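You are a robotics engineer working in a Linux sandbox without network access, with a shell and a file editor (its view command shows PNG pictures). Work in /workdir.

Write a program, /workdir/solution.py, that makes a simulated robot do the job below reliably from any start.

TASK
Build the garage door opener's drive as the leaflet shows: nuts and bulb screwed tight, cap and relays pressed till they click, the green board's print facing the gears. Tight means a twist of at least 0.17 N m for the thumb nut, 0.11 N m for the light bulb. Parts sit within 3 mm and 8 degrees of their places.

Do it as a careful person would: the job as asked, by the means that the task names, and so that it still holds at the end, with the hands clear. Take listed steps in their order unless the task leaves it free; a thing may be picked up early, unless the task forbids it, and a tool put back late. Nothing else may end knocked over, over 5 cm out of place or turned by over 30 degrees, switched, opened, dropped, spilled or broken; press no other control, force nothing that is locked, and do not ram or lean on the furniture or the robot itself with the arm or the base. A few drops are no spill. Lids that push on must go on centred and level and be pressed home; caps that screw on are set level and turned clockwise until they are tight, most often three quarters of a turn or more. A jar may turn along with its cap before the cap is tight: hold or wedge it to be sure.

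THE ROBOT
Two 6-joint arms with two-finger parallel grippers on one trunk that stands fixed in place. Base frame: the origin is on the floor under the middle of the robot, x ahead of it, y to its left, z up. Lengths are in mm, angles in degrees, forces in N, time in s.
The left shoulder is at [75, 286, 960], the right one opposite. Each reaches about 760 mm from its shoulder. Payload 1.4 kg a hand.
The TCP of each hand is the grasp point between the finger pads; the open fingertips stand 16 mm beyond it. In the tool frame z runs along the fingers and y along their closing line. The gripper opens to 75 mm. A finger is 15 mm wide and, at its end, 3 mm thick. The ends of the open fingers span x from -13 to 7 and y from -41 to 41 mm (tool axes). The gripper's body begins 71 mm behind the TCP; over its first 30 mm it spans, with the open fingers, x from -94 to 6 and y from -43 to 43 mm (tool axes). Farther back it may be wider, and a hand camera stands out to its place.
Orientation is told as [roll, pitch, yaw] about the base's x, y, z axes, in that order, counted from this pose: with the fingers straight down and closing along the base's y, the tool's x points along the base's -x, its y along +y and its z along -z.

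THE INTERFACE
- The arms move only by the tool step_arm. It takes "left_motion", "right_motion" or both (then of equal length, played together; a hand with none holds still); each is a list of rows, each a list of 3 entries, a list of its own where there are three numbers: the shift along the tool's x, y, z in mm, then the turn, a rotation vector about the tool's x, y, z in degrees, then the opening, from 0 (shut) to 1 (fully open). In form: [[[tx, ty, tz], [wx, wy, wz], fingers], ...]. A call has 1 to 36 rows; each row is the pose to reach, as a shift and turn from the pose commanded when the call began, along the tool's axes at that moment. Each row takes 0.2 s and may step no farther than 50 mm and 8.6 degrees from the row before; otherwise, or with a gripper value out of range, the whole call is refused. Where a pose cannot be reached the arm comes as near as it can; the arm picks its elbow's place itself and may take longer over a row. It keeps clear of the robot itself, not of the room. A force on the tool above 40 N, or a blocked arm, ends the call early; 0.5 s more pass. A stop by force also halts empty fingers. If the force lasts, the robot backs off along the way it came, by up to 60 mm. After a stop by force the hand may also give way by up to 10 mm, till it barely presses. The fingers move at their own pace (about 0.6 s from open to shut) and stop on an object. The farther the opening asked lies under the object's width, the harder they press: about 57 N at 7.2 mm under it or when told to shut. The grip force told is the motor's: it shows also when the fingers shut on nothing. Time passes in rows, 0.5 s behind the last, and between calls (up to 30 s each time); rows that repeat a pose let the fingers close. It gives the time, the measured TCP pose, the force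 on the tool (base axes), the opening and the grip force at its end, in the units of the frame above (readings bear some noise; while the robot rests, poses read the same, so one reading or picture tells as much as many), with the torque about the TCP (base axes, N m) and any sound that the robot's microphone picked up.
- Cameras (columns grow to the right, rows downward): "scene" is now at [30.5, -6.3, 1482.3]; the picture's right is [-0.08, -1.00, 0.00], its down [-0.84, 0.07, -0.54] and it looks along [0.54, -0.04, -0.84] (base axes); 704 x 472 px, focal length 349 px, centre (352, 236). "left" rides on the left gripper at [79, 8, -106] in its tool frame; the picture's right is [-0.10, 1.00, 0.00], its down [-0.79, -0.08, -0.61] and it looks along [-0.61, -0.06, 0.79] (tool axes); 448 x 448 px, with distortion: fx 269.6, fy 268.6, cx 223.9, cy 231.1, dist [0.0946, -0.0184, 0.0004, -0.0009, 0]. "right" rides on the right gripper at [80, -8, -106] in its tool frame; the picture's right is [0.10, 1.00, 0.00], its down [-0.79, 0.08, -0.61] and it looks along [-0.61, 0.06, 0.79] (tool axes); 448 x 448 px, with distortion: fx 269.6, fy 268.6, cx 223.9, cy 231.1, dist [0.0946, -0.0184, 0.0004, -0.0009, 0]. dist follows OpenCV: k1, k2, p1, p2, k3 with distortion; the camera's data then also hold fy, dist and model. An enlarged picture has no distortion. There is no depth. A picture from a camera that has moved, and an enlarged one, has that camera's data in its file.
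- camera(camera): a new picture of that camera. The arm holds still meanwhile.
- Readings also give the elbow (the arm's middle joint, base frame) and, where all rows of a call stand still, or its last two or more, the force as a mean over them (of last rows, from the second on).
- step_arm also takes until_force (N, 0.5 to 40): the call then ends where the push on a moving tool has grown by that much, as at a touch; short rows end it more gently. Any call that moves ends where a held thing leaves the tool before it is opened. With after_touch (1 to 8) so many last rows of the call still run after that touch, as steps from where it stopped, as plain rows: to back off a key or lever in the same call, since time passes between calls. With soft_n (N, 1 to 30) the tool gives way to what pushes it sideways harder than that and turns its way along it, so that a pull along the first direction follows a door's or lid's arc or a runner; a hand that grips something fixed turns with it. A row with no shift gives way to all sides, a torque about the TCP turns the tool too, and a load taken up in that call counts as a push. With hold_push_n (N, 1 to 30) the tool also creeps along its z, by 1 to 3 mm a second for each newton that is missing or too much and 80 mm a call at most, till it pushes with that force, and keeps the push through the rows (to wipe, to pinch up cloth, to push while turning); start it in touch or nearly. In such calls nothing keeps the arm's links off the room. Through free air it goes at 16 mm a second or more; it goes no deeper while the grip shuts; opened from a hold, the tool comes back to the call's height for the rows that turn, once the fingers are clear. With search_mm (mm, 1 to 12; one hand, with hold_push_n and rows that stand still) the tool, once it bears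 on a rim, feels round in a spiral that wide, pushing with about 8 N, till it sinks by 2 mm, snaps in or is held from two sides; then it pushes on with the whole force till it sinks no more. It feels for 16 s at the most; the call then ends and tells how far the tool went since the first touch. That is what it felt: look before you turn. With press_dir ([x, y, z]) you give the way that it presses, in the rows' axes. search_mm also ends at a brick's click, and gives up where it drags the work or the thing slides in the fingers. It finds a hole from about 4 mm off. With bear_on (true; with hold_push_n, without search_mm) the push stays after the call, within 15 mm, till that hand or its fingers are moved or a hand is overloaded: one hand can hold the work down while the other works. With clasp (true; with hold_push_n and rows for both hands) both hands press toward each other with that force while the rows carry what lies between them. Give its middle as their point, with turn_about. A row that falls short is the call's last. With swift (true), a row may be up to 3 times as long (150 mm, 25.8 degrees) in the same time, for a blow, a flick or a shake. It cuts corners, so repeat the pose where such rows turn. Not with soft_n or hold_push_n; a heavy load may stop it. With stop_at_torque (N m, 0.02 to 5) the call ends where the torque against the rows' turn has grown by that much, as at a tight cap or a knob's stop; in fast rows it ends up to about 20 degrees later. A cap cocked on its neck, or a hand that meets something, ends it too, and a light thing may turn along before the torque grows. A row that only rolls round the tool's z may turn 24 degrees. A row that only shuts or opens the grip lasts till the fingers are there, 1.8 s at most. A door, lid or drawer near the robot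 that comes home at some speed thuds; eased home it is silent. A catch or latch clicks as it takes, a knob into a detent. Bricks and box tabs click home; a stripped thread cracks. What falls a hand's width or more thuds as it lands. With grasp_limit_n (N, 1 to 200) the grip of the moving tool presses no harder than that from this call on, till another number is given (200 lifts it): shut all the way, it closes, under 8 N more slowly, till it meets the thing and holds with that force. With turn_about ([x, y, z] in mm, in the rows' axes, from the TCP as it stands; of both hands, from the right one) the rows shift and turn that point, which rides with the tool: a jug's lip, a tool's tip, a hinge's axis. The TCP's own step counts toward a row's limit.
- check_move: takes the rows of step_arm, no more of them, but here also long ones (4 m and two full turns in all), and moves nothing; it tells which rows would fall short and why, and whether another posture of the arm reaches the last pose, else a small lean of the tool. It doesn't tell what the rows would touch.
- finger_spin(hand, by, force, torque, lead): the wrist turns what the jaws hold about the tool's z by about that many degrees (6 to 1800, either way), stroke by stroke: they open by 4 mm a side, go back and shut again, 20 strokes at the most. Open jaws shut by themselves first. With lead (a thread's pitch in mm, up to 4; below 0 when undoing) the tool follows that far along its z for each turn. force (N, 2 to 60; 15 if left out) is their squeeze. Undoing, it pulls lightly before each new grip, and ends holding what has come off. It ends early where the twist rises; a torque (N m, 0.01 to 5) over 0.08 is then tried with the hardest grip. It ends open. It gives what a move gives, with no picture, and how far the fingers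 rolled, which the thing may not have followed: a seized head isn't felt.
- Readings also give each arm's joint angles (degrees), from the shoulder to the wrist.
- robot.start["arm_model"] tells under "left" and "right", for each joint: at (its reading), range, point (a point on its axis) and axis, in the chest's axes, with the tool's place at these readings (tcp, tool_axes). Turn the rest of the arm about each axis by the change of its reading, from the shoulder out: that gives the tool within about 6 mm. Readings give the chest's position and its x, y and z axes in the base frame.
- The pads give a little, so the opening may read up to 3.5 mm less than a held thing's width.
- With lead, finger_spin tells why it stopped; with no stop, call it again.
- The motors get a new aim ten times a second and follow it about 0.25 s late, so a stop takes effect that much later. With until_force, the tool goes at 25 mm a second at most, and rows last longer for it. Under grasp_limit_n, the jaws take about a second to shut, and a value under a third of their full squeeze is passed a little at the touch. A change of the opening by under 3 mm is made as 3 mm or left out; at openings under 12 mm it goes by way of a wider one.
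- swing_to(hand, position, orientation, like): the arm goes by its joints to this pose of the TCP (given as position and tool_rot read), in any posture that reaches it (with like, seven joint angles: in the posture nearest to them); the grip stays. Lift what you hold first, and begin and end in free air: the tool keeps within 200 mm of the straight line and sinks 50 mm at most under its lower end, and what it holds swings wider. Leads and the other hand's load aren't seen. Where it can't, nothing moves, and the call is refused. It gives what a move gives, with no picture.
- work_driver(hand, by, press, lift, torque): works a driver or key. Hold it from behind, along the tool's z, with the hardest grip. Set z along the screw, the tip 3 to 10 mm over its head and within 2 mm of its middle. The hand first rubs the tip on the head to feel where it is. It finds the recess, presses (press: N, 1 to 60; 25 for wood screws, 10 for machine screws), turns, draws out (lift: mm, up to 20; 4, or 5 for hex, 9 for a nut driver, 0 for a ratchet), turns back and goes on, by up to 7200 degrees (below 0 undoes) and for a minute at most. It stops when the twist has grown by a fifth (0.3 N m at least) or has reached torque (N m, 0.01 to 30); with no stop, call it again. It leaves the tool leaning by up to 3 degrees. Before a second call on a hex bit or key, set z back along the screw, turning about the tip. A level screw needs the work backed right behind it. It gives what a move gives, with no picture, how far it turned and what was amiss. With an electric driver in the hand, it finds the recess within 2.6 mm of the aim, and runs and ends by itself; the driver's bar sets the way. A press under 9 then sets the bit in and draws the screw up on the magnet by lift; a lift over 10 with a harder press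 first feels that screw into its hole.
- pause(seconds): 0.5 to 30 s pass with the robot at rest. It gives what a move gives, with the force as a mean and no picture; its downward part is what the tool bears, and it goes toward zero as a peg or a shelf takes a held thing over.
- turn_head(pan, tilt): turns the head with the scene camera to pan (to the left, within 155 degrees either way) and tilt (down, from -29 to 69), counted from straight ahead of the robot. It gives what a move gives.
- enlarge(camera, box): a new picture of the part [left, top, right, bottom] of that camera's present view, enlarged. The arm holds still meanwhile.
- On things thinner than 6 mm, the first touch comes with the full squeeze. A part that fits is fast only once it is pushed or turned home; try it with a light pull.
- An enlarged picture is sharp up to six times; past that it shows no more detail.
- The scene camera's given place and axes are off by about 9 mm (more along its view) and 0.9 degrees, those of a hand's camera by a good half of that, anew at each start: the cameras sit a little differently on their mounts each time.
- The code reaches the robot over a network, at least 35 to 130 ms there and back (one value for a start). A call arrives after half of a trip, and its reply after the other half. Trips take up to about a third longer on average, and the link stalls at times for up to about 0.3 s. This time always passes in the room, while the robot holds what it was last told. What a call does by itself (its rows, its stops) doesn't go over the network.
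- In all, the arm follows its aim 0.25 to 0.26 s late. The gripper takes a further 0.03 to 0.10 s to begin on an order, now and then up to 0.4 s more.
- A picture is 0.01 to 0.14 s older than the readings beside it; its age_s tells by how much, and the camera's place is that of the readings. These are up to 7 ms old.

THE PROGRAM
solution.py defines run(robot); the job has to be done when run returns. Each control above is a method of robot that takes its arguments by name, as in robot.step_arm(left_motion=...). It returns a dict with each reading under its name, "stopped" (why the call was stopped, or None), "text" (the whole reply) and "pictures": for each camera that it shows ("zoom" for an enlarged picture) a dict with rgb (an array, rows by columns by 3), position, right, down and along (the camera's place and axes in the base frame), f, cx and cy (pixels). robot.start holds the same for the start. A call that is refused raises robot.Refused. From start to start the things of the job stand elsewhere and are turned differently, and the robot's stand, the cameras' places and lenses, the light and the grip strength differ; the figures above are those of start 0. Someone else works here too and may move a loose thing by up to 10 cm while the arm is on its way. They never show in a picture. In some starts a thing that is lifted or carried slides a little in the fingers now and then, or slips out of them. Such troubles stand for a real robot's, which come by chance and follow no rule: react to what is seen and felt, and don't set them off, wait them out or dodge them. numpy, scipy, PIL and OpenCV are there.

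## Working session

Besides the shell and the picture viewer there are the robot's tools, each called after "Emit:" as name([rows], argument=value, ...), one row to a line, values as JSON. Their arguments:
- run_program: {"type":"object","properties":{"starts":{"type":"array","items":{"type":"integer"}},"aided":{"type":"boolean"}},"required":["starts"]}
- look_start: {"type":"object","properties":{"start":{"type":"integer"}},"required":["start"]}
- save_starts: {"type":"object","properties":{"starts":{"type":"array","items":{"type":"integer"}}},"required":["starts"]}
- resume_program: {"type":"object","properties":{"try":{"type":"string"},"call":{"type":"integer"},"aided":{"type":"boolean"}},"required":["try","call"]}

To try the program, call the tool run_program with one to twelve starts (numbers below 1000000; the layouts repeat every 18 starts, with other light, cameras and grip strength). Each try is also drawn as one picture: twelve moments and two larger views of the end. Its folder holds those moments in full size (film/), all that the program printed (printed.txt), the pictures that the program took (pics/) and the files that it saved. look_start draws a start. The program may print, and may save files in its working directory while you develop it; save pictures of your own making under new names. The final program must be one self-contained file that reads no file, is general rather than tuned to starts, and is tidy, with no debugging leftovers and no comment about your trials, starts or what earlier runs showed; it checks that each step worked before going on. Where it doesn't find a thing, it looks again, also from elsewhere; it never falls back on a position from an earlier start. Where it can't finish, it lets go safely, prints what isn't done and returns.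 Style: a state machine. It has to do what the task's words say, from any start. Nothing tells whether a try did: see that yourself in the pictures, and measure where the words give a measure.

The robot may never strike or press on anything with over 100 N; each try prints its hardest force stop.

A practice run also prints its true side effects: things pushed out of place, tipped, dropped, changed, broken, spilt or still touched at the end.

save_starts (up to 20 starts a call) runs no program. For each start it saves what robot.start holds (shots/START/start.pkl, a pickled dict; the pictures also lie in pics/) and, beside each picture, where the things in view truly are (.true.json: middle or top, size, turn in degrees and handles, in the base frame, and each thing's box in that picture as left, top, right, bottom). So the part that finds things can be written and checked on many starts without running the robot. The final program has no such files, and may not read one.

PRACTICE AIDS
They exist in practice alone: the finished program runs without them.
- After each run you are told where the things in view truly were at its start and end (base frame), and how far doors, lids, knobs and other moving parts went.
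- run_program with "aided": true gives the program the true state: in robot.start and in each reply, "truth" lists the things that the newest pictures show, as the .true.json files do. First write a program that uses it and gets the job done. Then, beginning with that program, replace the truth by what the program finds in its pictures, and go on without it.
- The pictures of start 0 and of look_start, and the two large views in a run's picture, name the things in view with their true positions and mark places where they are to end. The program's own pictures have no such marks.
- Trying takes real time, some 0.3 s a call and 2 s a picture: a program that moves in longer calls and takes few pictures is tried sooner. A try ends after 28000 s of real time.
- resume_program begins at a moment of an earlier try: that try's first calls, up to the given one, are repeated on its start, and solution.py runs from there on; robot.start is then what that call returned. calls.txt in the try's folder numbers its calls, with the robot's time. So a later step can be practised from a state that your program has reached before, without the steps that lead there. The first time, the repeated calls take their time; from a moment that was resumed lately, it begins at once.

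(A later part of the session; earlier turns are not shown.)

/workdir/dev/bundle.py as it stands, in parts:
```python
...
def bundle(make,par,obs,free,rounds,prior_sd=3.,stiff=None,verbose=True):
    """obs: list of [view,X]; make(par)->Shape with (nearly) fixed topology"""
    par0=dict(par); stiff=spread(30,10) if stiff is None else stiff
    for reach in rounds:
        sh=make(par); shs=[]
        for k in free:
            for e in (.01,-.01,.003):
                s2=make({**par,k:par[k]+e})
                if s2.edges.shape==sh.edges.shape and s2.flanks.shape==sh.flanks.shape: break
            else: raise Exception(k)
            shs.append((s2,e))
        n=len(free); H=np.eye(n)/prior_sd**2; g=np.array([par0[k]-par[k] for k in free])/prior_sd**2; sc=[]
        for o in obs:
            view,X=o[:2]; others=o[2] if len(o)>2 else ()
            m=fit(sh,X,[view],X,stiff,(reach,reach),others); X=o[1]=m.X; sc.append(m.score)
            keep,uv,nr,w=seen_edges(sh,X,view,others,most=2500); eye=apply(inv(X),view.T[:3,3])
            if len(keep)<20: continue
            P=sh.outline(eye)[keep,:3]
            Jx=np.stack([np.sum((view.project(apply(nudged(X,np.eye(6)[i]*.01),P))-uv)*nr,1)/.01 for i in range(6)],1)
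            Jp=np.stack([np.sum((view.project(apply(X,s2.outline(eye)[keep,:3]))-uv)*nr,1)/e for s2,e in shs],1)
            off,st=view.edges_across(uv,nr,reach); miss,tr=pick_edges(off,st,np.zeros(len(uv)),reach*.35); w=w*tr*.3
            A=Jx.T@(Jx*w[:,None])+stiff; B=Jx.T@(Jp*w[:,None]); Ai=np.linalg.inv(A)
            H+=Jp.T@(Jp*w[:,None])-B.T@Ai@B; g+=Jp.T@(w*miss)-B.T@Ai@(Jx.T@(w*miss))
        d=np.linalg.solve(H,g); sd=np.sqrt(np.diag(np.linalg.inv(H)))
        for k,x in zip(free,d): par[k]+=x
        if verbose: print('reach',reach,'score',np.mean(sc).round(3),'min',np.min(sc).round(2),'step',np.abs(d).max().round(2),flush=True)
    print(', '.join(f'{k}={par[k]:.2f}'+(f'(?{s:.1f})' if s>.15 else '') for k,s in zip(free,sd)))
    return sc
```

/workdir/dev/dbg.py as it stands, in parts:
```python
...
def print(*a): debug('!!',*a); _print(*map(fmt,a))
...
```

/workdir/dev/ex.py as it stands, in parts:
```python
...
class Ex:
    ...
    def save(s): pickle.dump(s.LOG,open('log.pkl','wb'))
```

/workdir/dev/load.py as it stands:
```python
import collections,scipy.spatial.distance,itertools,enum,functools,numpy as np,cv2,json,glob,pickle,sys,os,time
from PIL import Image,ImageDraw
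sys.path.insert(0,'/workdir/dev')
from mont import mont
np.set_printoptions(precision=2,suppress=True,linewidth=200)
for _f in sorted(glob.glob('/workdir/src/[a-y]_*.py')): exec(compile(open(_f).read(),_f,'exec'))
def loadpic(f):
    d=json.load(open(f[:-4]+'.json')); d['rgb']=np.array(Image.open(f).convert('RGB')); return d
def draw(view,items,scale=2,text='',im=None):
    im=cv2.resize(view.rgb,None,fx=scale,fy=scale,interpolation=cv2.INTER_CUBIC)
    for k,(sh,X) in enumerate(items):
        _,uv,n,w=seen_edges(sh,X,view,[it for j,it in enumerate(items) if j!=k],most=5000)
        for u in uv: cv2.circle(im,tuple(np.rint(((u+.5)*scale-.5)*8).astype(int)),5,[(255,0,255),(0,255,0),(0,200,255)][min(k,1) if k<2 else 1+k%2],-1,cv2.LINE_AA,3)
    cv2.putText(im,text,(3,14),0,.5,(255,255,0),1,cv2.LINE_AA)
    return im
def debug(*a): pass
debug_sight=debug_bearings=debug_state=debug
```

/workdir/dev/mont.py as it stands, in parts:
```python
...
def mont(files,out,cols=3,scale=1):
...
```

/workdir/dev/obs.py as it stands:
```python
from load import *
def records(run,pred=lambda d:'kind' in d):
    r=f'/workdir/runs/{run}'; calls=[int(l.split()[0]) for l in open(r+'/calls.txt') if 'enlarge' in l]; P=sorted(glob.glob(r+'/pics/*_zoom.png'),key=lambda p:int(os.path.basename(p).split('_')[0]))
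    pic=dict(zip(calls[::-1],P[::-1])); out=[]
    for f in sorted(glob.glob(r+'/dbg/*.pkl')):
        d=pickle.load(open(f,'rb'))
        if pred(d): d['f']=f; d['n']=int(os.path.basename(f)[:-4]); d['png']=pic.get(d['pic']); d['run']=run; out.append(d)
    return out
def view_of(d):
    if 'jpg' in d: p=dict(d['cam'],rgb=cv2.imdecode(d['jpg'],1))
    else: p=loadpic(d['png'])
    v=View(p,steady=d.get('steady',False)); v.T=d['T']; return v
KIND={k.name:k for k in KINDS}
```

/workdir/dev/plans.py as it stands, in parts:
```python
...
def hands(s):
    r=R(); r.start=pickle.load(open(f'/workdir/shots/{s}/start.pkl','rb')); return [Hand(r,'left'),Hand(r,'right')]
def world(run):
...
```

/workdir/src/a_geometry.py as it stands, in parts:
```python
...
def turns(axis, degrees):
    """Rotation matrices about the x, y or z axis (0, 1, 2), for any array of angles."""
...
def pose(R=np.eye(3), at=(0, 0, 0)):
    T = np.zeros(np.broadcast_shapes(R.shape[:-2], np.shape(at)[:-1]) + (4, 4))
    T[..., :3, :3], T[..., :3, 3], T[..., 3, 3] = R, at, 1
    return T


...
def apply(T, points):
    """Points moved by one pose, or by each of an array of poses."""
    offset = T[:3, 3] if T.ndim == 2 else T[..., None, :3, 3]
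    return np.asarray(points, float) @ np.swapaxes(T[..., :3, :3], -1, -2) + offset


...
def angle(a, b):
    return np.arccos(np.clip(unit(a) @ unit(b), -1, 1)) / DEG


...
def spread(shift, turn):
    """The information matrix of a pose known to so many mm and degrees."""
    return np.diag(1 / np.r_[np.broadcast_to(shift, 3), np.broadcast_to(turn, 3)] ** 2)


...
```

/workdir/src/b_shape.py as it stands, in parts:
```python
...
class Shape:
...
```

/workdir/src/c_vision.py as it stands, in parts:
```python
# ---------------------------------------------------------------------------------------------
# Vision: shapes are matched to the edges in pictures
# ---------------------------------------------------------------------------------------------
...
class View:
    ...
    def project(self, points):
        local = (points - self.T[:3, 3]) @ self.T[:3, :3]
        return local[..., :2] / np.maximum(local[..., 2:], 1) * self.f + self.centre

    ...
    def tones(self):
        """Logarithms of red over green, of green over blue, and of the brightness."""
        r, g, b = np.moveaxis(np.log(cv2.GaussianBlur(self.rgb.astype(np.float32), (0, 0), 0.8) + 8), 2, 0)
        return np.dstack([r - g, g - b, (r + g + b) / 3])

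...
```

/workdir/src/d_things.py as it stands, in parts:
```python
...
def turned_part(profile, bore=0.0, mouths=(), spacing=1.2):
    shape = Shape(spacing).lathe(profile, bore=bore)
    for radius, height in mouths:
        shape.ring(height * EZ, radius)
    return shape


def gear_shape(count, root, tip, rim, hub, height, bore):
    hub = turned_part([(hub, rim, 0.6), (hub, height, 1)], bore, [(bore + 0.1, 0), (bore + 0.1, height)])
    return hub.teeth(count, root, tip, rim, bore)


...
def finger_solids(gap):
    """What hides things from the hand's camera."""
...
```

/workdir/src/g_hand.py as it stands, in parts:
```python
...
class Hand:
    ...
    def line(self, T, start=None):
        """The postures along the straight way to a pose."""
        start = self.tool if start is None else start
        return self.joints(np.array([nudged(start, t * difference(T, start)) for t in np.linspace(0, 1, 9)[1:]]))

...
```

View /tmp/m.png

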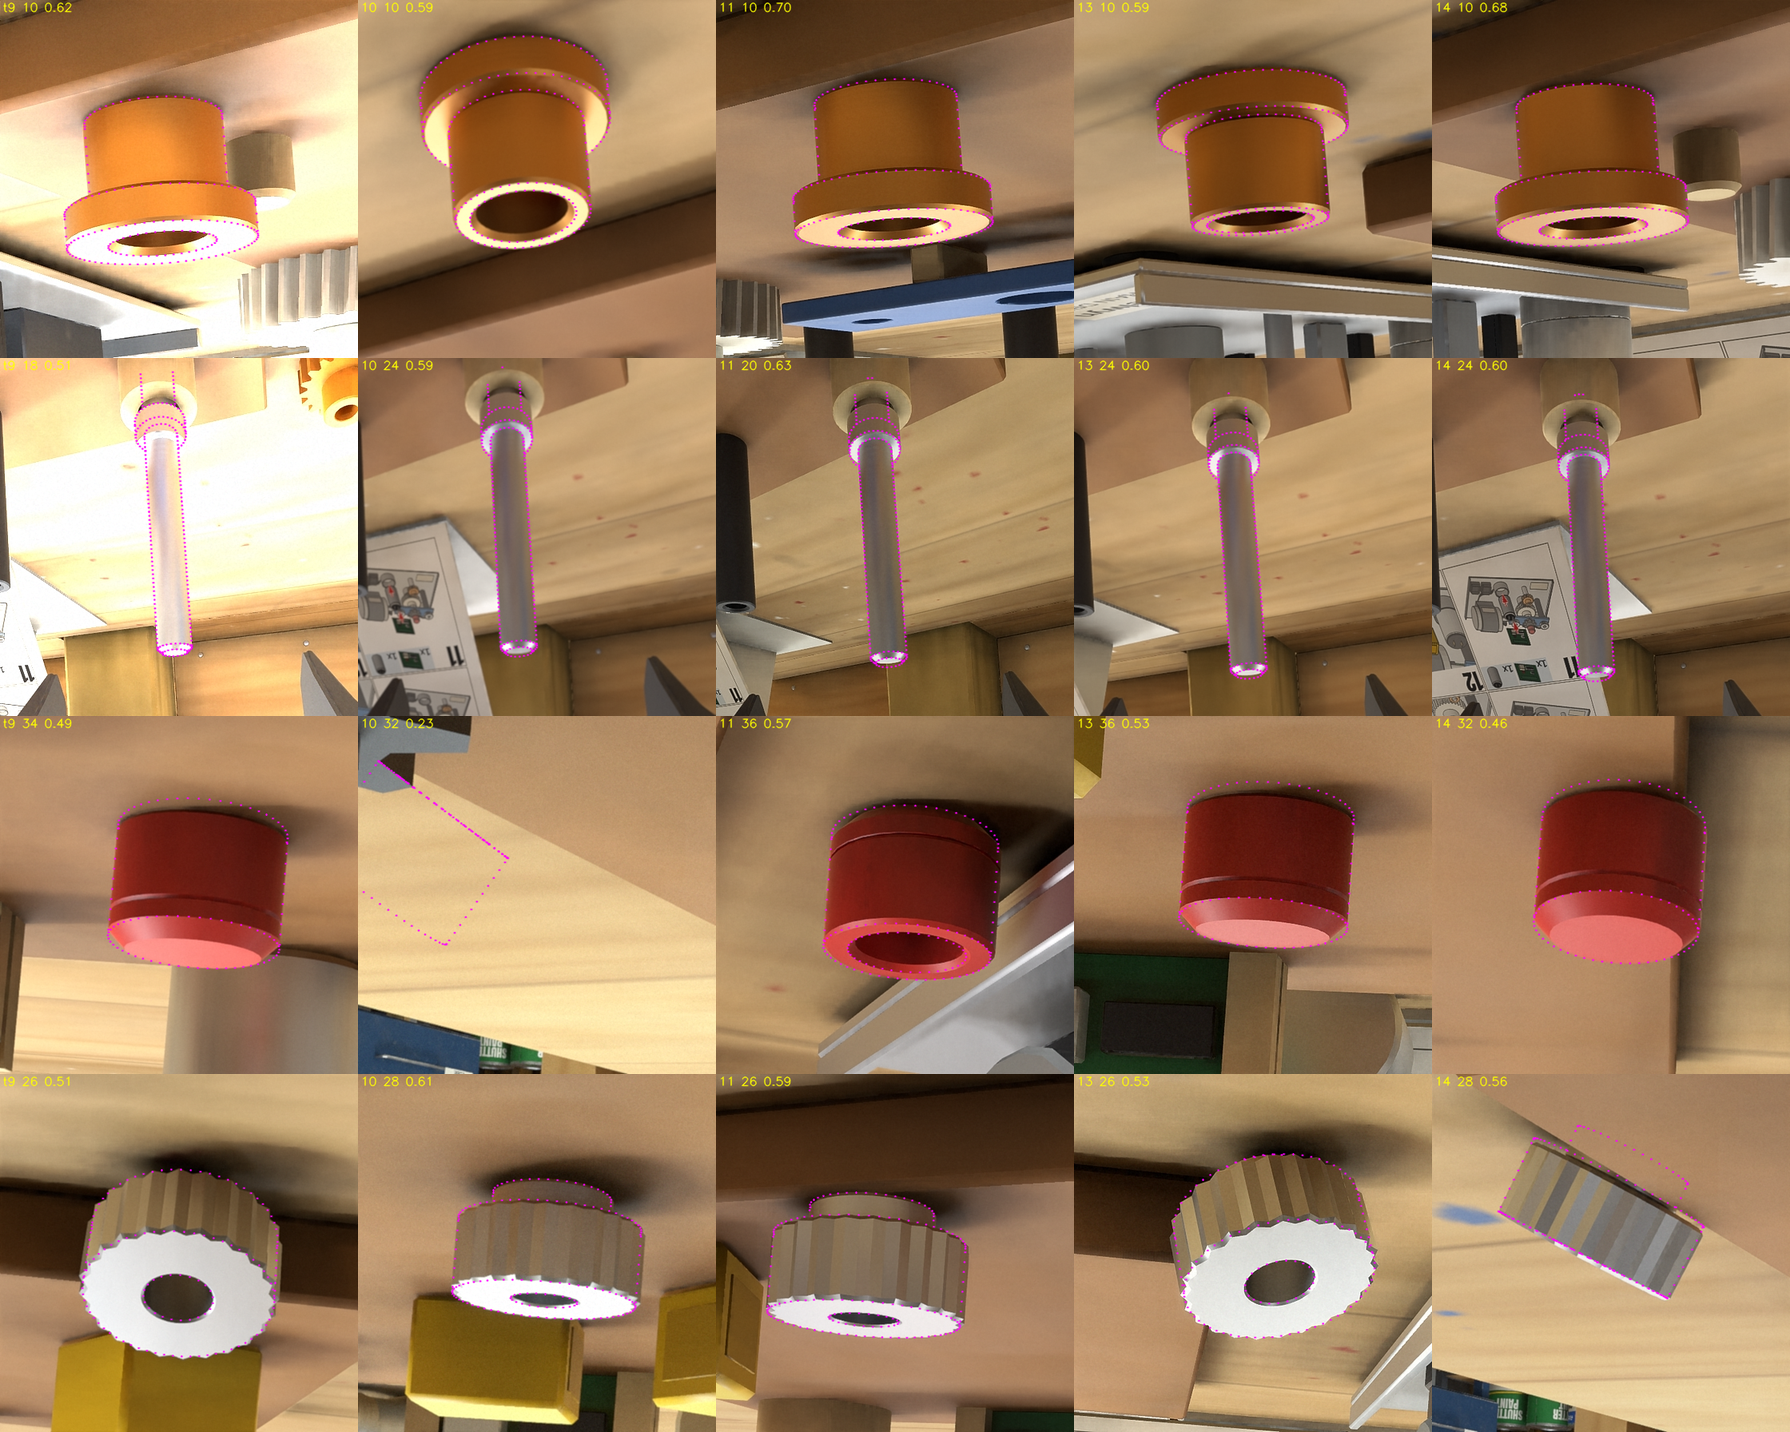

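```bash
cd /workdir/dev; cat > a_.py <<'E'
from obs import *
R=pickle.load(open('/tmp/R011.pkl','rb'))
ims=[]
for k in sys.argv[1:]:
    L=[d for d in R if d['kind']==k]; L=[L[i] for i in ((3,4,7) if len(L)<20 else (5,8,15))]
    for d in L: ims.append(draw(view_of(d),[(KIND[k].shape,d['X'])],1,f"{d['run'][-2:]} {d['n']} {d['score']:.2f}"))
mont(ims,'/tmp/m.png',6,.72)
E
python a_.py "drive gear" "limit gear" sprocket spacer board capacitor relay bulb
```

```text
(no output)
```

View /tmp/m.png

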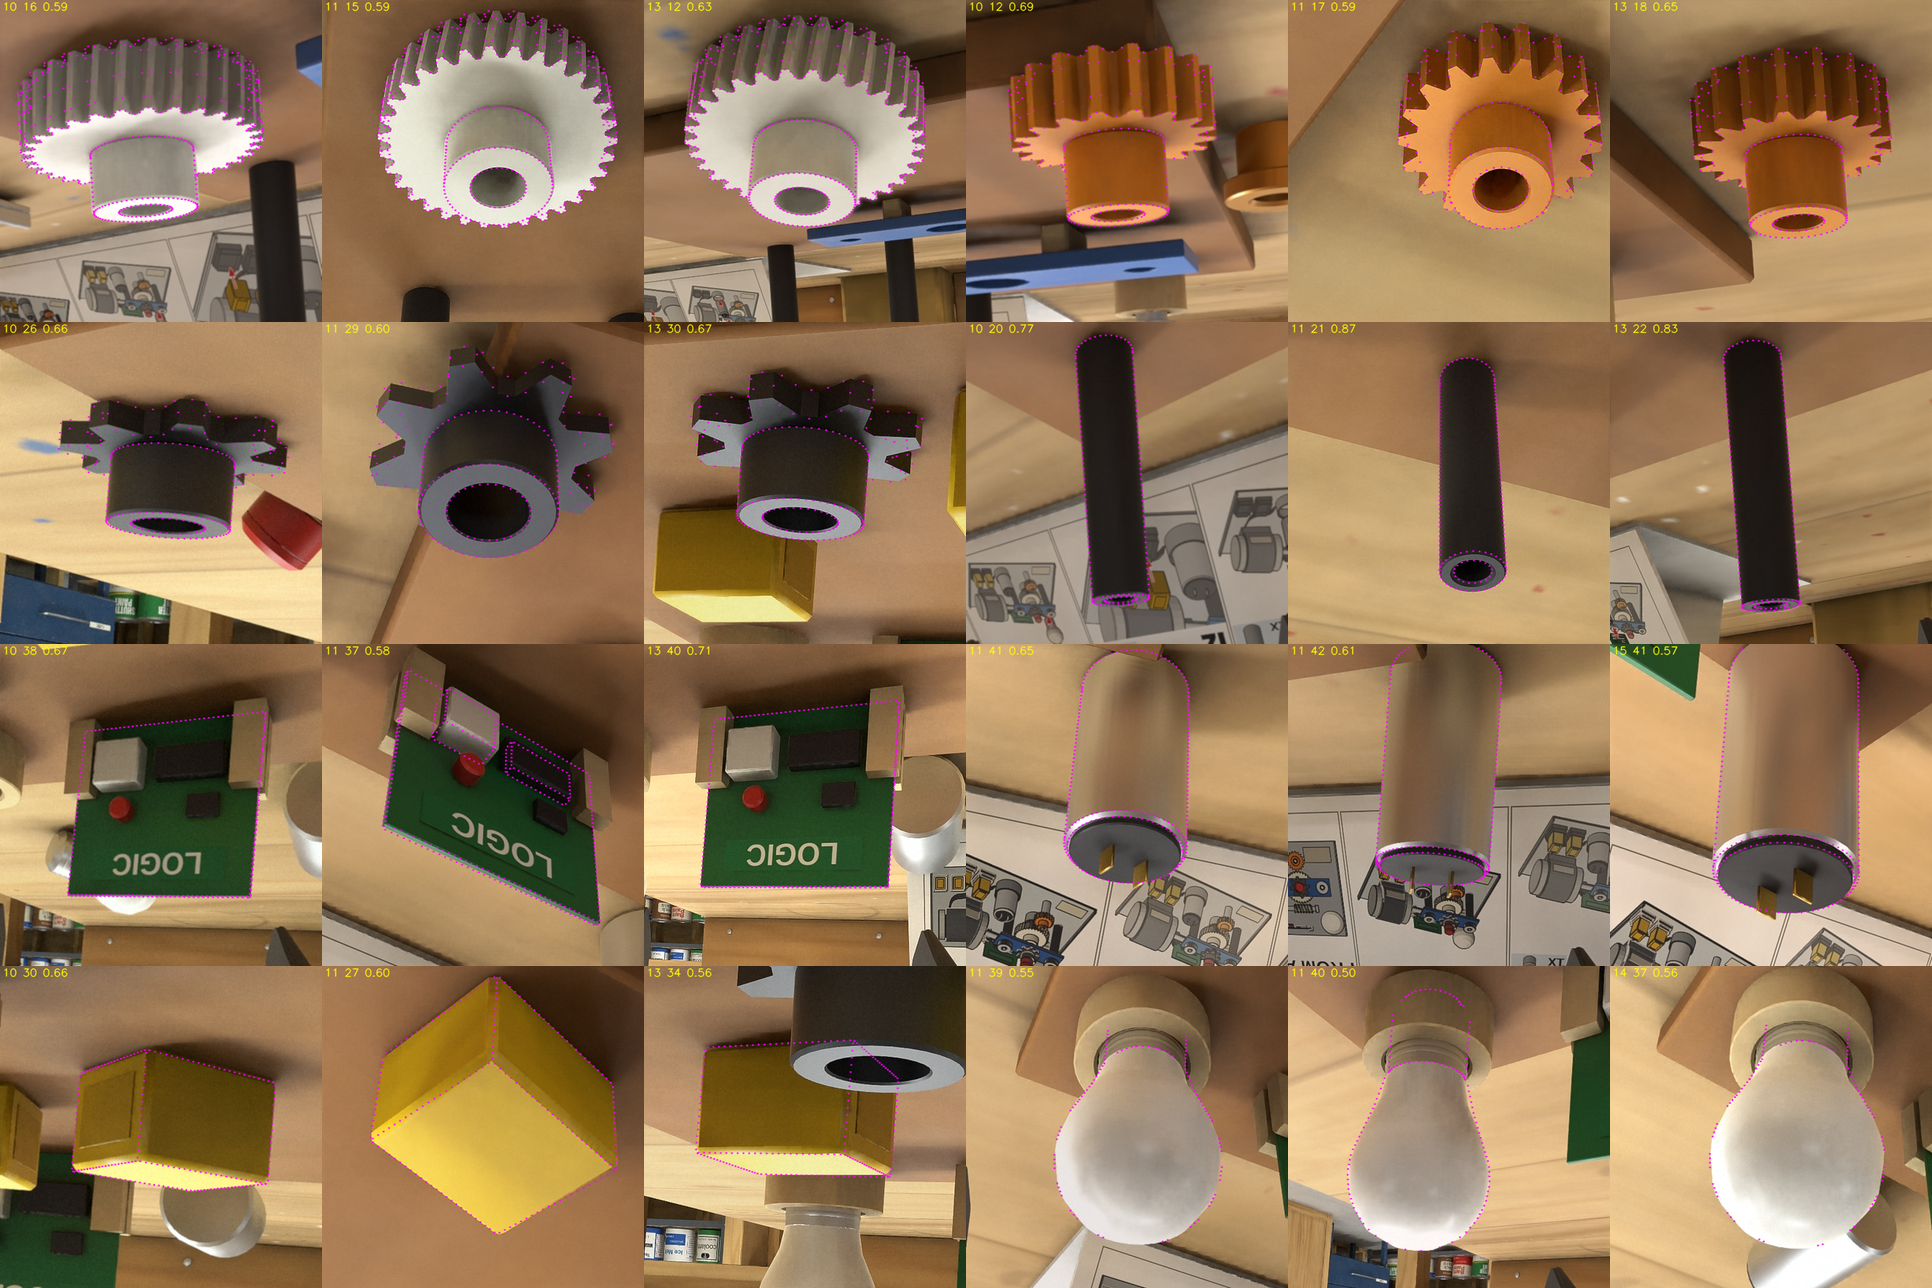

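```bash
cd /workdir/dev; cat > dims.py <<'E'
from obs import *
from bundle import bundle
R=pickle.load(open('/tmp/R011.pkl','rb'))+records('010_start3')+records('010_start8')
def P(**k): return k
def tp(profile,bore=0.,mouths=(),sp=1.0): return turned_part(profile,bore,mouths,sp)
M={
'shaft':(P(c0=1.5,r=5.75,z0=20,z1=31,R=9,c=1.5,ch=.5),lambda p:tp([(p['r']-p['c0'],0,1),(p['r'],p['c0'],.3),(p['r'],p['z0'],.5),(p['R'],p['z0'],1),(p['R'],p['z1'],1),(p['r'],p['z1'],1),(p['r'],104-p['c'],1),(p['r']-p['c'],104,1)]),'r z0 z1 R c'),
'cap':(P(h0=11.8,H=14,rt=8,g=9.5,b=6.6),lambda p:tp([(10,0,1),(10,p['g'],.5),(10,p['h0'],1),(p['rt'],p['H'],1)],mouths=[(p['b'],0)]),'h0 H rt g b'),
'bushing':(P(r=9.4,z=12.2,H=17,m=7.4,m0=7.4,c=.4),lambda p:tp([(p['r']-p['c'],0,1),(p['r'],p['c'],.5),(p['r'],p['z'],.6),(13,p['z'],1),(13,p['H']-p['c'],.5),(13-p['c'],p['H'],1)],6.5,[(p['m0'],0),(p['m'],p['H'])]),'r z H m m0 c'),
'thumb nut':(P(r=7.9,z=3.9,R=12.2,b=4.45,b0=5),lambda p:tp([(p['r'],0,1),(p['r'],p['z'],.6),(p['R'],p['z'],.7),(p['R'],14,1)],4.3,[(p['b0'],0),(p['b'],14)]),'r z R b b0'),
'spacer':(P(r=8.1,b=4.6),lambda p:tp([(p['r'],0,1),(p['r'],70,1)],4.4,[(p['b'],0),(p['b'],70)]),'r b'),
'capacitor':(P(h=58.3,r=16,H=59.6),lambda p:tp([(17,0,1),(17,p['h'],.7),(p['r'],p['h']+.01,0),(p['r'],p['H'],1)]),'h r H'),
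'relay':(P(a=9.9,b=12.7,H=29.6,u=6.5,v=9.5),lambda p:Shape().box((-p['a'],-p['b'],0),(p['a'],p['b'],p['H'])),'a b'),
'drive gear':(P(root=26.1,rim=14,hub=12.5,H=28,b=6.35),lambda p:gear_shape(32,p['root'],29,p['rim'],p['hub'],p['H'],p['b']),'rim hub H b'),
'limit gear':(P(root=14.1,rim=10,hub=8.3,H=22,b=4.35),lambda p:gear_shape(18,p['root'],17,p['rim'],p['hub'],p['H'],p['b']),'rim hub H b'),
'sprocket':(P(root=14.1,rim=4.5,hub=10.8,H=16,b=6.4),lambda p:gear_shape(8,p['root'],20,p['rim'],p['hub'],p['H'],p['b']),'root rim hub H b'),
}
if __name__=='__main__':
  ims=[]
  for k in sys.argv[1:]:
    par,make,free=M[k]; L=[d for d in R if d['kind']==k and d['score']>.45]
    if k=='shaft': L=[d for d in L if not d['run'].endswith('t3') or d['n'] in(17,18,20)]
    L=L[::max(1,len(L)//14)]
    obs=[[view_of(d),d['X'],[(finger_solids(d['gap']),d['tool'])]] for d in L]; print(k,len(obs),end=': ')
    sc=bundle(make,par,obs,free.split(),(14,10,7,5,4,3),verbose=False); print('   ',np.array(sc))
    if k in('shaft','cap'): ims+=[draw(o[0],[(make(par),o[1])],1) for o in obs[-5:]]
  mont(ims,'/tmp/m.png',5,.8)
E
export OMP_NUM_THREADS=1; python dims.py shaft cap bushing "thumb nut" spacer capacitor relay "drive gear" "limit gear" sprocket
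```

```text
shaft 21: Traceback (most recent call last):
  File "/workdir/dev/dims.py", line 25, in <module>
    sc=bundle(make,par,obs,free.split(),(14,10,7,5,4,3),verbose=False); print('   ',np.array(sc))
  File "/workdir/dev/bundle.py", line 11, in bundle
    else: raise Exception(k)
          ^^^^^^^^^^^^^^^^^^
Exception: c
```

View /tmp/m.png

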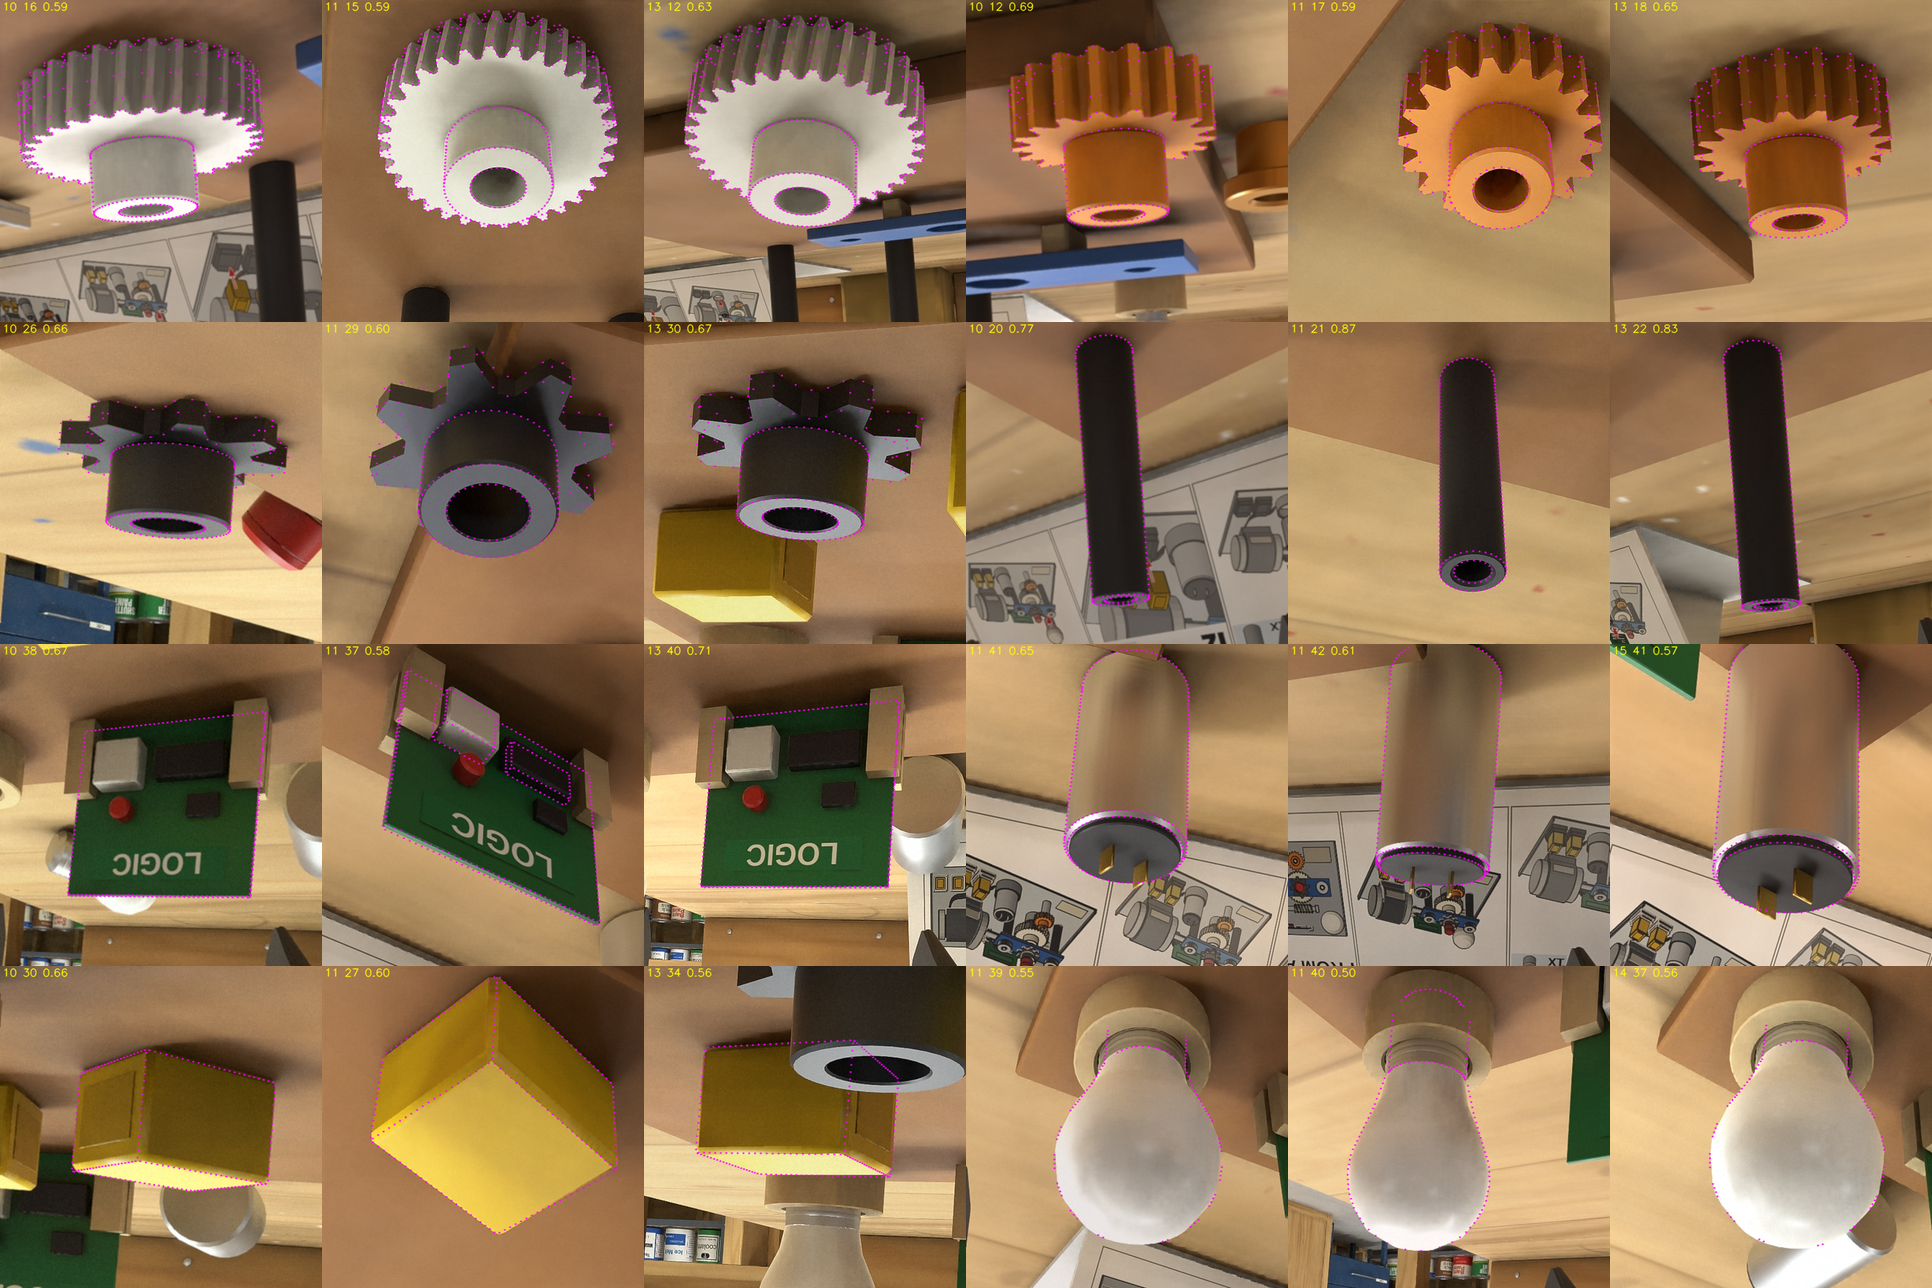

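```bash
cd /workdir/dev; sed -i 's/c0=1.5,r=5.75,z0=20,z1=31,R=9,c=1.5/c0=1.4,r=5.75,z0=20.1,z1=31.1,R=9,c=1.43/' dims.py; export OMP_NUM_THREADS=1; rm /tmp/m.png; python dims.py shaft cap bushing "thumb nut" spacer capacitor relay "drive gear" "limit gear" sprocket
```

```text
shaft 21: Traceback (most recent call last):
  File "/workdir/dev/dims.py", line 25, in <module>
    sc=bundle(make,par,obs,free.split(),(14,10,7,5,4,3),verbose=False); print('   ',np.array(sc))
  File "/workdir/dev/bundle.py", line 11, in bundle
    else: raise Exception(k)
          ^^^^^^^^^^^^^^^^^^
Exception: r
```

```bash
cd /workdir/dev; sed -i 's/else: raise Exception(k)/else: raise Exception(k,par)/; s/for e in (.01,-.01,.003)/for e in (.01,-.01,.001,-.001,1e-4,-1e-4)/' bundle.py; export OMP_NUM_THREADS=1;  python dims.py shaft cap bushing "thumb nut" spacer capacitor relay "drive gear" "limit gear" sprocket
```

```text
shaft 21: r=5.98, z0=19.72(?0.2), z1=29.65(?0.2), R=8.96, c=1.59
    [0.52 0.74 0.75 0.78 0.8  0.77 0.76 0.8  0.75 0.78 0.81 0.76 0.78 0.78 0.78 0.77 0.8  0.79 0.64 0.66 0.73]
cap 13: h0=11.53, H=13.56, rt=8.00, g=9.04, b=6.29
    [0.78 0.38 0.79 0.78 0.69 0.83 0.43 0.8  0.42 0.81 0.87 0.81 0.86]
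bushing 20: r=9.52, z=12.59, H=17.14, m=7.35, m0=7.15, c=0.50
    [0.81 0.75 0.75 0.73 0.89 0.85 0.81 0.79 0.87 0.86 0.82 0.84 0.86 0.84 0.87 0.81 0.67 0.87 0.72 0.61]
thumb nut 23: r=8.05, z=4.13, R=12.61, b=4.63, b0=5.00(?3.0)
    [0.5  0.53 0.48 0.59 0.51 0.65 0.49 0.57 0.53 0.65 0.49 0.45 0.49 0.56 0.53 0.49 0.58 0.48 0.58 0.48 0.58 0.53 0.63]
spacer 14: r=8.17, b=4.40
    [0.85 0.84 0.82 0.81 0.86 0.86 0.82 0.81 0.81 0.84 0.86 0.86 0.81 0.81]
capacitor 11: h=57.62, r=15.68, H=59.02
    [0.57 0.71 0.65 0.59 0.65 0.49 0.35 0.61 0.65 0.59 0.48]
relay 14: a=9.73, b=12.85
    [0.68 0.63 0.64 0.63 0.57 0.59 0.62 0.67 0.58 0.61 0.55 0.66 0.59 0.62]
drive gear 22: rim=14.20, hub=12.56, H=28.18, b=6.42
    [0.56 0.59 0.58 0.64 0.52 0.64 0.6  0.65 0.59 0.63 0.6  0.62 0.57 0.61 0.57 0.6  0.56 0.59 0.62 0.6  0.64 0.45]
limit gear 26: rim=10.01, hub=8.47, H=21.66, b=4.21
    [0.69 0.71 0.63 0.62 0.73 0.7  0.73 0.68 0.71 0.67 0.74 0.7  0.61 0.65 0.68 0.68 0.62 0.63 0.66 0.67 0.64 0.7  0.67 0.51 0.54 0.72]
sprocket 14: root=14.09, rim=4.06, hub=10.81, H=15.93, b=6.58
    [0.64 0.73 0.68 0.71 0.68 0.73 0.62 0.72 0.66 0.73 0.56 0.63 0.69 0.7 ]
```

```bash
cd /workdir/dev; cat > a_.py <<'E'
from obs import *
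R=records('010_start3')+records('010_start8'); R2=pickle.load(open('/tmp/R011.pkl','rb'))
ims=[]
sh=turned_part([(4.5,0,1),(6,1.5,.3),(6,19.8,.5),(9,19.8,1),(9,29.8,1),(6,29.8,1),(6,102.5,1),(4.5,104,1)])
for d in [d for d in R if d['kind']=='shaft' and (d['run'][-1],d['n']) in(('3',20),('8',20),('8',22),('8',25))]+[d for d in R2 if d['kind']=='shaft'][3:6:2]:
    v=view_of(d); m=fit(sh,d['X'],[v],d['X'],spread(20,10),(14,10,7,5,3),[(finger_solids(d['gap']),d['tool'])])
    im=draw(v,[(sh,m.X)],2); c=v.project(apply(m.X,[0,0,20]))*2; x,y=int(max(c[0]-110,0)),int(max(c[1]-140,0)); raw=cv2.resize(v.rgb,None,fx=2,fy=2,interpolation=cv2.INTER_CUBIC)
    ims.append(np.r_[im[y:y+260,x:x+220],raw[y:y+260,x:x+220]]); print(m.score,(inv(d['tool'])@m.X)[:3,2:].T)
mont(ims,'/tmp/m.png',6,1.2)
E
python a_.py
```

```text
0.7689314184382051 [[-0.51 -0.01 -0.86]
 [36.86  0.47 82.31]]
0.5481946149013935 [[-0.58  0.01 -0.82]
 [38.17 -0.39 74.08]]
0.6401271699383959 [[-0.56  0.   -0.83]
 [37.61 -0.34 76.41]]
0.7225347237109847 [[ -0.49   0.01  -0.87]
 [ 51.78  -2.13 106.58]]
0.7439999843494283 [[-0.76 -0.02 -0.65]
 [82.3   0.81 99.58]]
0.8007006845460717 [[ -0.76  -0.01  -0.65]
 [ 82.67   4.25 100.91]]
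```

View /tmp/m.png

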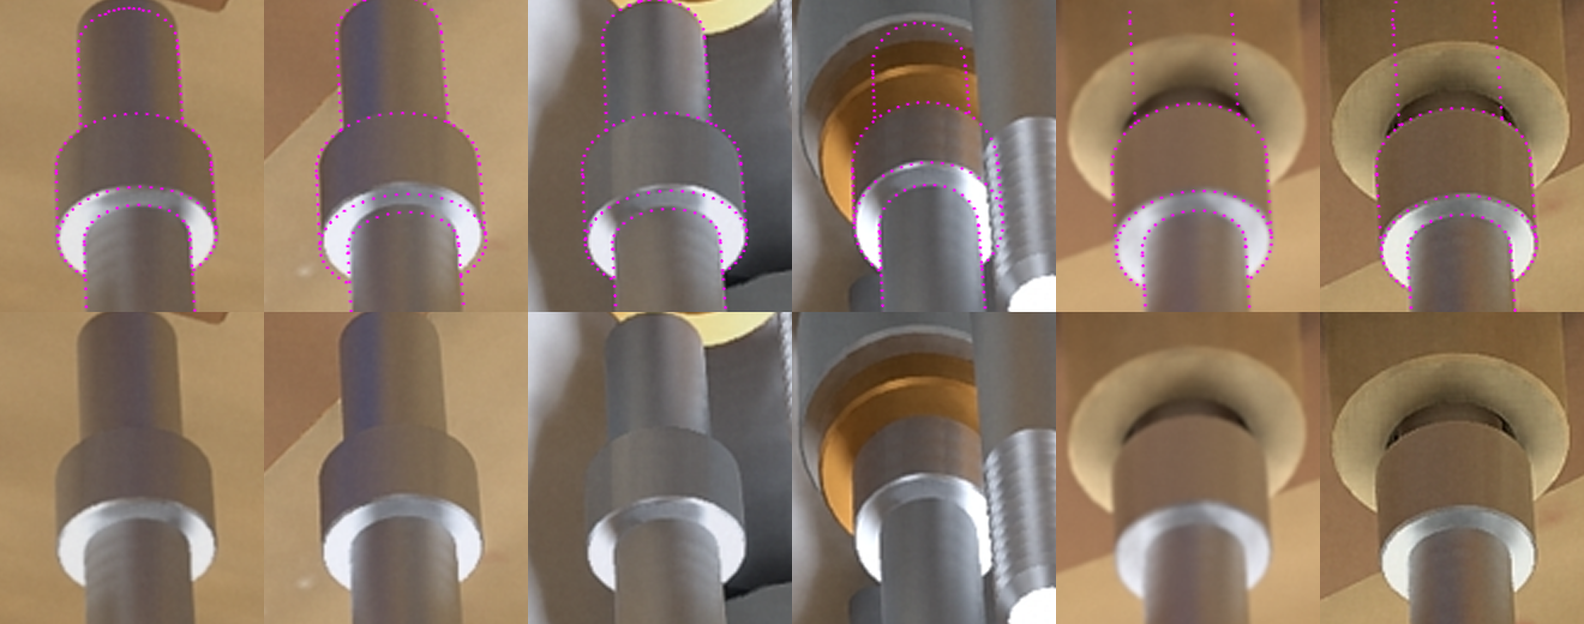

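```bash
cd /workdir/dev; cat > a_.py <<'E'
from obs import *
R=pickle.load(open('/tmp/R011.pkl','rb'))
def rect(v,X,o,a,b,w,h,k):
    g=np.dstack(np.meshgrid(np.arange(w*k)/k,np.arange(h*k)/k)); P=np.array(o)+g[...,:1]*np.array(a)+g[...,1:]*np.array(b); uv=v.project(apply(X,P)).astype(np.float32)
    return cv2.remap(v.rgb,uv[...,0],uv[...,1],cv2.INTER_CUBIC)
ims=[]
for d in [d for d in R if d['kind']=='board'][3:8:2]:
    v=view_of(d); X=d['X']
    if apply(inv(X),v.T[:3,3])[1]>0: X=X@pose(turns(2,180))
    print(apply(inv(X),v.T[:3,3]))
    im=rect(v,X,(-35,-.8,60),EX,-EZ,70,64,6)
    for i in range(0,420,60): cv2.line(im,(i+30,0),(i+30,384),(255,255,0),1); cv2.line(im,(0,i),(420,i),(255,255,0),1)
    ims.append(im)
tiles=[]
for d in [d for d in R if d['kind']=='relay' and d['score']>.5]:
    v=view_of(d); X=d['X']; e=apply(inv(X),v.T[:3,3])
    if e[2]<15: X=X@RELAY.flip; e=apply(inv(X),v.T[:3,3])
    im=rect(v,X,(-12,-16,29.6),EX,EY,24,32,4); cv2.putText(im,f"{d['run'][-2:]}:{d['n']} {90-angle(e-29.6*EZ,EZ):.0f}",(0,10),0,.35,(0,255,255),1); tiles.append(im)
tiles+=[0*tiles[0]]*(-len(tiles)%13)
top=np.concatenate(ims,1)[:,:1248]; bot=np.concatenate([np.concatenate(tiles[i:i+13],1) for i in range(0,len(tiles),13)])
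Image.fromarray(np.r_[top,bot]).save('/tmp/m.png')
for s in range(18):
    st=pickle.load(open(f'/workdir/shots/{s}/start.pkl','rb')); T=json.load(open(glob.glob(f'/workdir/shots/{s}/pics/*scene*.true.json')[0]))['things']
    print(s,[round((st['pictures'][c]['rgb'].min(2)>245).mean(),2) for c in('scene','left','right')],[t['yaw'] for t in T if 'logic' in t['name']],end='; ')
E
python a_.py
```

```text
[ -59.44 -153.87   94.12]
[ -71.44 -128.94   89.63]
[ -45.58 -144.89   92.23]
0 [np.float64(0.0), np.float64(0.01), np.float64(0.0)] [-95.0]; 1 [np.float64(0.0), np.float64(0.02), np.float64(0.0)] [-90.0]; 2 [np.float64(0.0), np.float64(0.0), np.float64(0.0)] [-90.0]; 3 [np.float64(0.0), np.float64(0.0), np.float64(0.0)] [-90.0]; 4 [np.float64(0.01), np.float64(0.01), np.float64(0.0)] [-90.0]; 5 [np.float64(0.0), np.float64(0.0), np.float64(0.0)] [-89.0]; 6 [np.float64(0.01), np.float64(0.0), np.float64(0.01)] [-85.0]; 7 [np.float64(0.02), np.float64(0.0), np.float64(0.0)] [-90.0]; 8 [np.float64(0.0), np.float64(0.0), np.float64(0.0)] [-90.0]; 9 [np.float64(0.01), np.float64(0.16), np.float64(0.0)] [-86.0]; 10 [np.float64(0.01), np.float64(0.01), np.float64(0.0)] [-90.0]; 11 [np.float64(0.03), np.float64(0.0), np.float64(0.0)] [-89.0]; 12 [np.float64(0.0), np.float64(0.0), np.float64(0.43)] [-90.0]; 13 [np.float64(0.01), np.float64(0.0), np.float64(0.0)] [-90.0]; 14 [np.float64(0.02), np.float64(0.0), np.float64(0.0)] [-90.0]; 15 [np.float64(0.04), np.float64(0.01), np.float64(0.0)] [-90.0]; 16 [np.float64(0.01), np.float64(0.0), np.float64(0.0)] [-90.0]; 17 [np.float64(0.02), np.float64(0.0), np.float64(0.0)] [-89.0]; 
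```

View /tmp/m.png

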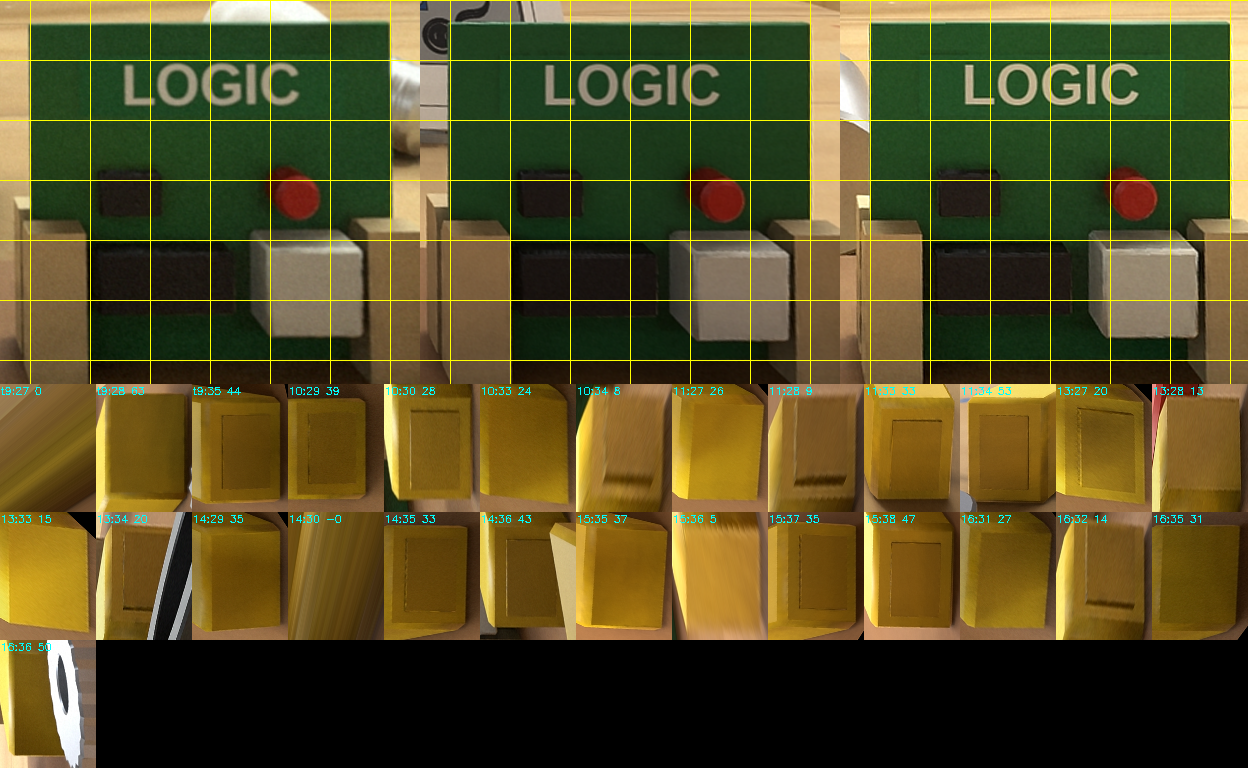

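```bash
cd /workdir/dev; cat > a_.py <<'E'
from obs import *
R=pickle.load(open('/tmp/R011.pkl','rb'))
def stat(v,X,centre,u,w,half,band):
    t=v.tones(); g=np.dstack(np.meshgrid(*[np.arange(-h-band-2,h+band+2.01,.25) for h in half])); P=np.array(centre)+g[...,:1]*u+g[...,1:]*w; uv=v.project(apply(X,P)).astype(np.float32)
    im=cv2.remap(t,uv[...,0],uv[...,1],cv2.INTER_LINEAR); gg=g[8:-8,8:-8]; out=[]
    for ch in(0,1,2):
        sides=[]
        for ax in(0,1):
            for sg in(-1,1):
                d=sg*gg[...,ax]-half[ax]; along=abs(gg[...,1-ax])<half[1-ax]-1
                i=along&(d<-.3)&(d>-band); o=along&(d>.3)&(d<band); k=(i/i.sum()-o/o.sum()).astype(np.float32)
                sides.append(cv2.matchTemplate(np.ascontiguousarray(im[...,ch]),k,cv2.TM_CCORR)*(1 if ch<2 else -1))
        out.append(np.sort(sides,0)[:3].mean(0).max())
    return np.array(out)*100
for d in [d for d in R if d['kind']=='relay' and d['score']>.5]:
    v=view_of(d); X=d['X']; e=apply(inv(X),v.T[:3,3])
    if e[2]<15: X=X@RELAY.flip; e=apply(inv(X),v.T[:3,3])
    a=90-angle(e-29.6*EZ,EZ)
    if a>18: print(f"{d['run'][-2:]}:{d['n']} {a:.0f}",stat(v,X,(0,0,29.8),EX,EY,(6.5,9),1.5))
E
python a_.py
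```

```text
t9:28 63 [0.79 3.72 2.99]
t9:35 44 [1.85 1.61 5.36]
10:29 39 [ 2.17 16.54  7.8 ]
10:30 28 [ 1.5  20.82  8.97]
10:33 24 [0.21 4.62 1.02]
11:27 26 [0.43 4.15 1.73]
11:33 33 [2.82 5.15 6.04]
11:34 53 [3.17 0.51 7.01]
13:27 20 [1.86 3.73 8.64]
13:34 20 [ 7.03 19.57  8.81]
14:29 35 [1.12 4.52 4.76]
14:35 33 [2.34 8.19 4.09]
14:36 43 [ 2.79 11.18 15.82]
15:35 37 [1.09 2.27 4.08]
15:37 35 [2.79 4.02 5.32]
15:38 47 [2.59 4.71 5.13]
16:31 27 [1.24 4.43 4.  ]
16:35 31 [0.04 6.75 1.05]
16:36 50 [-0.46 -1.65 24.4 ]
```

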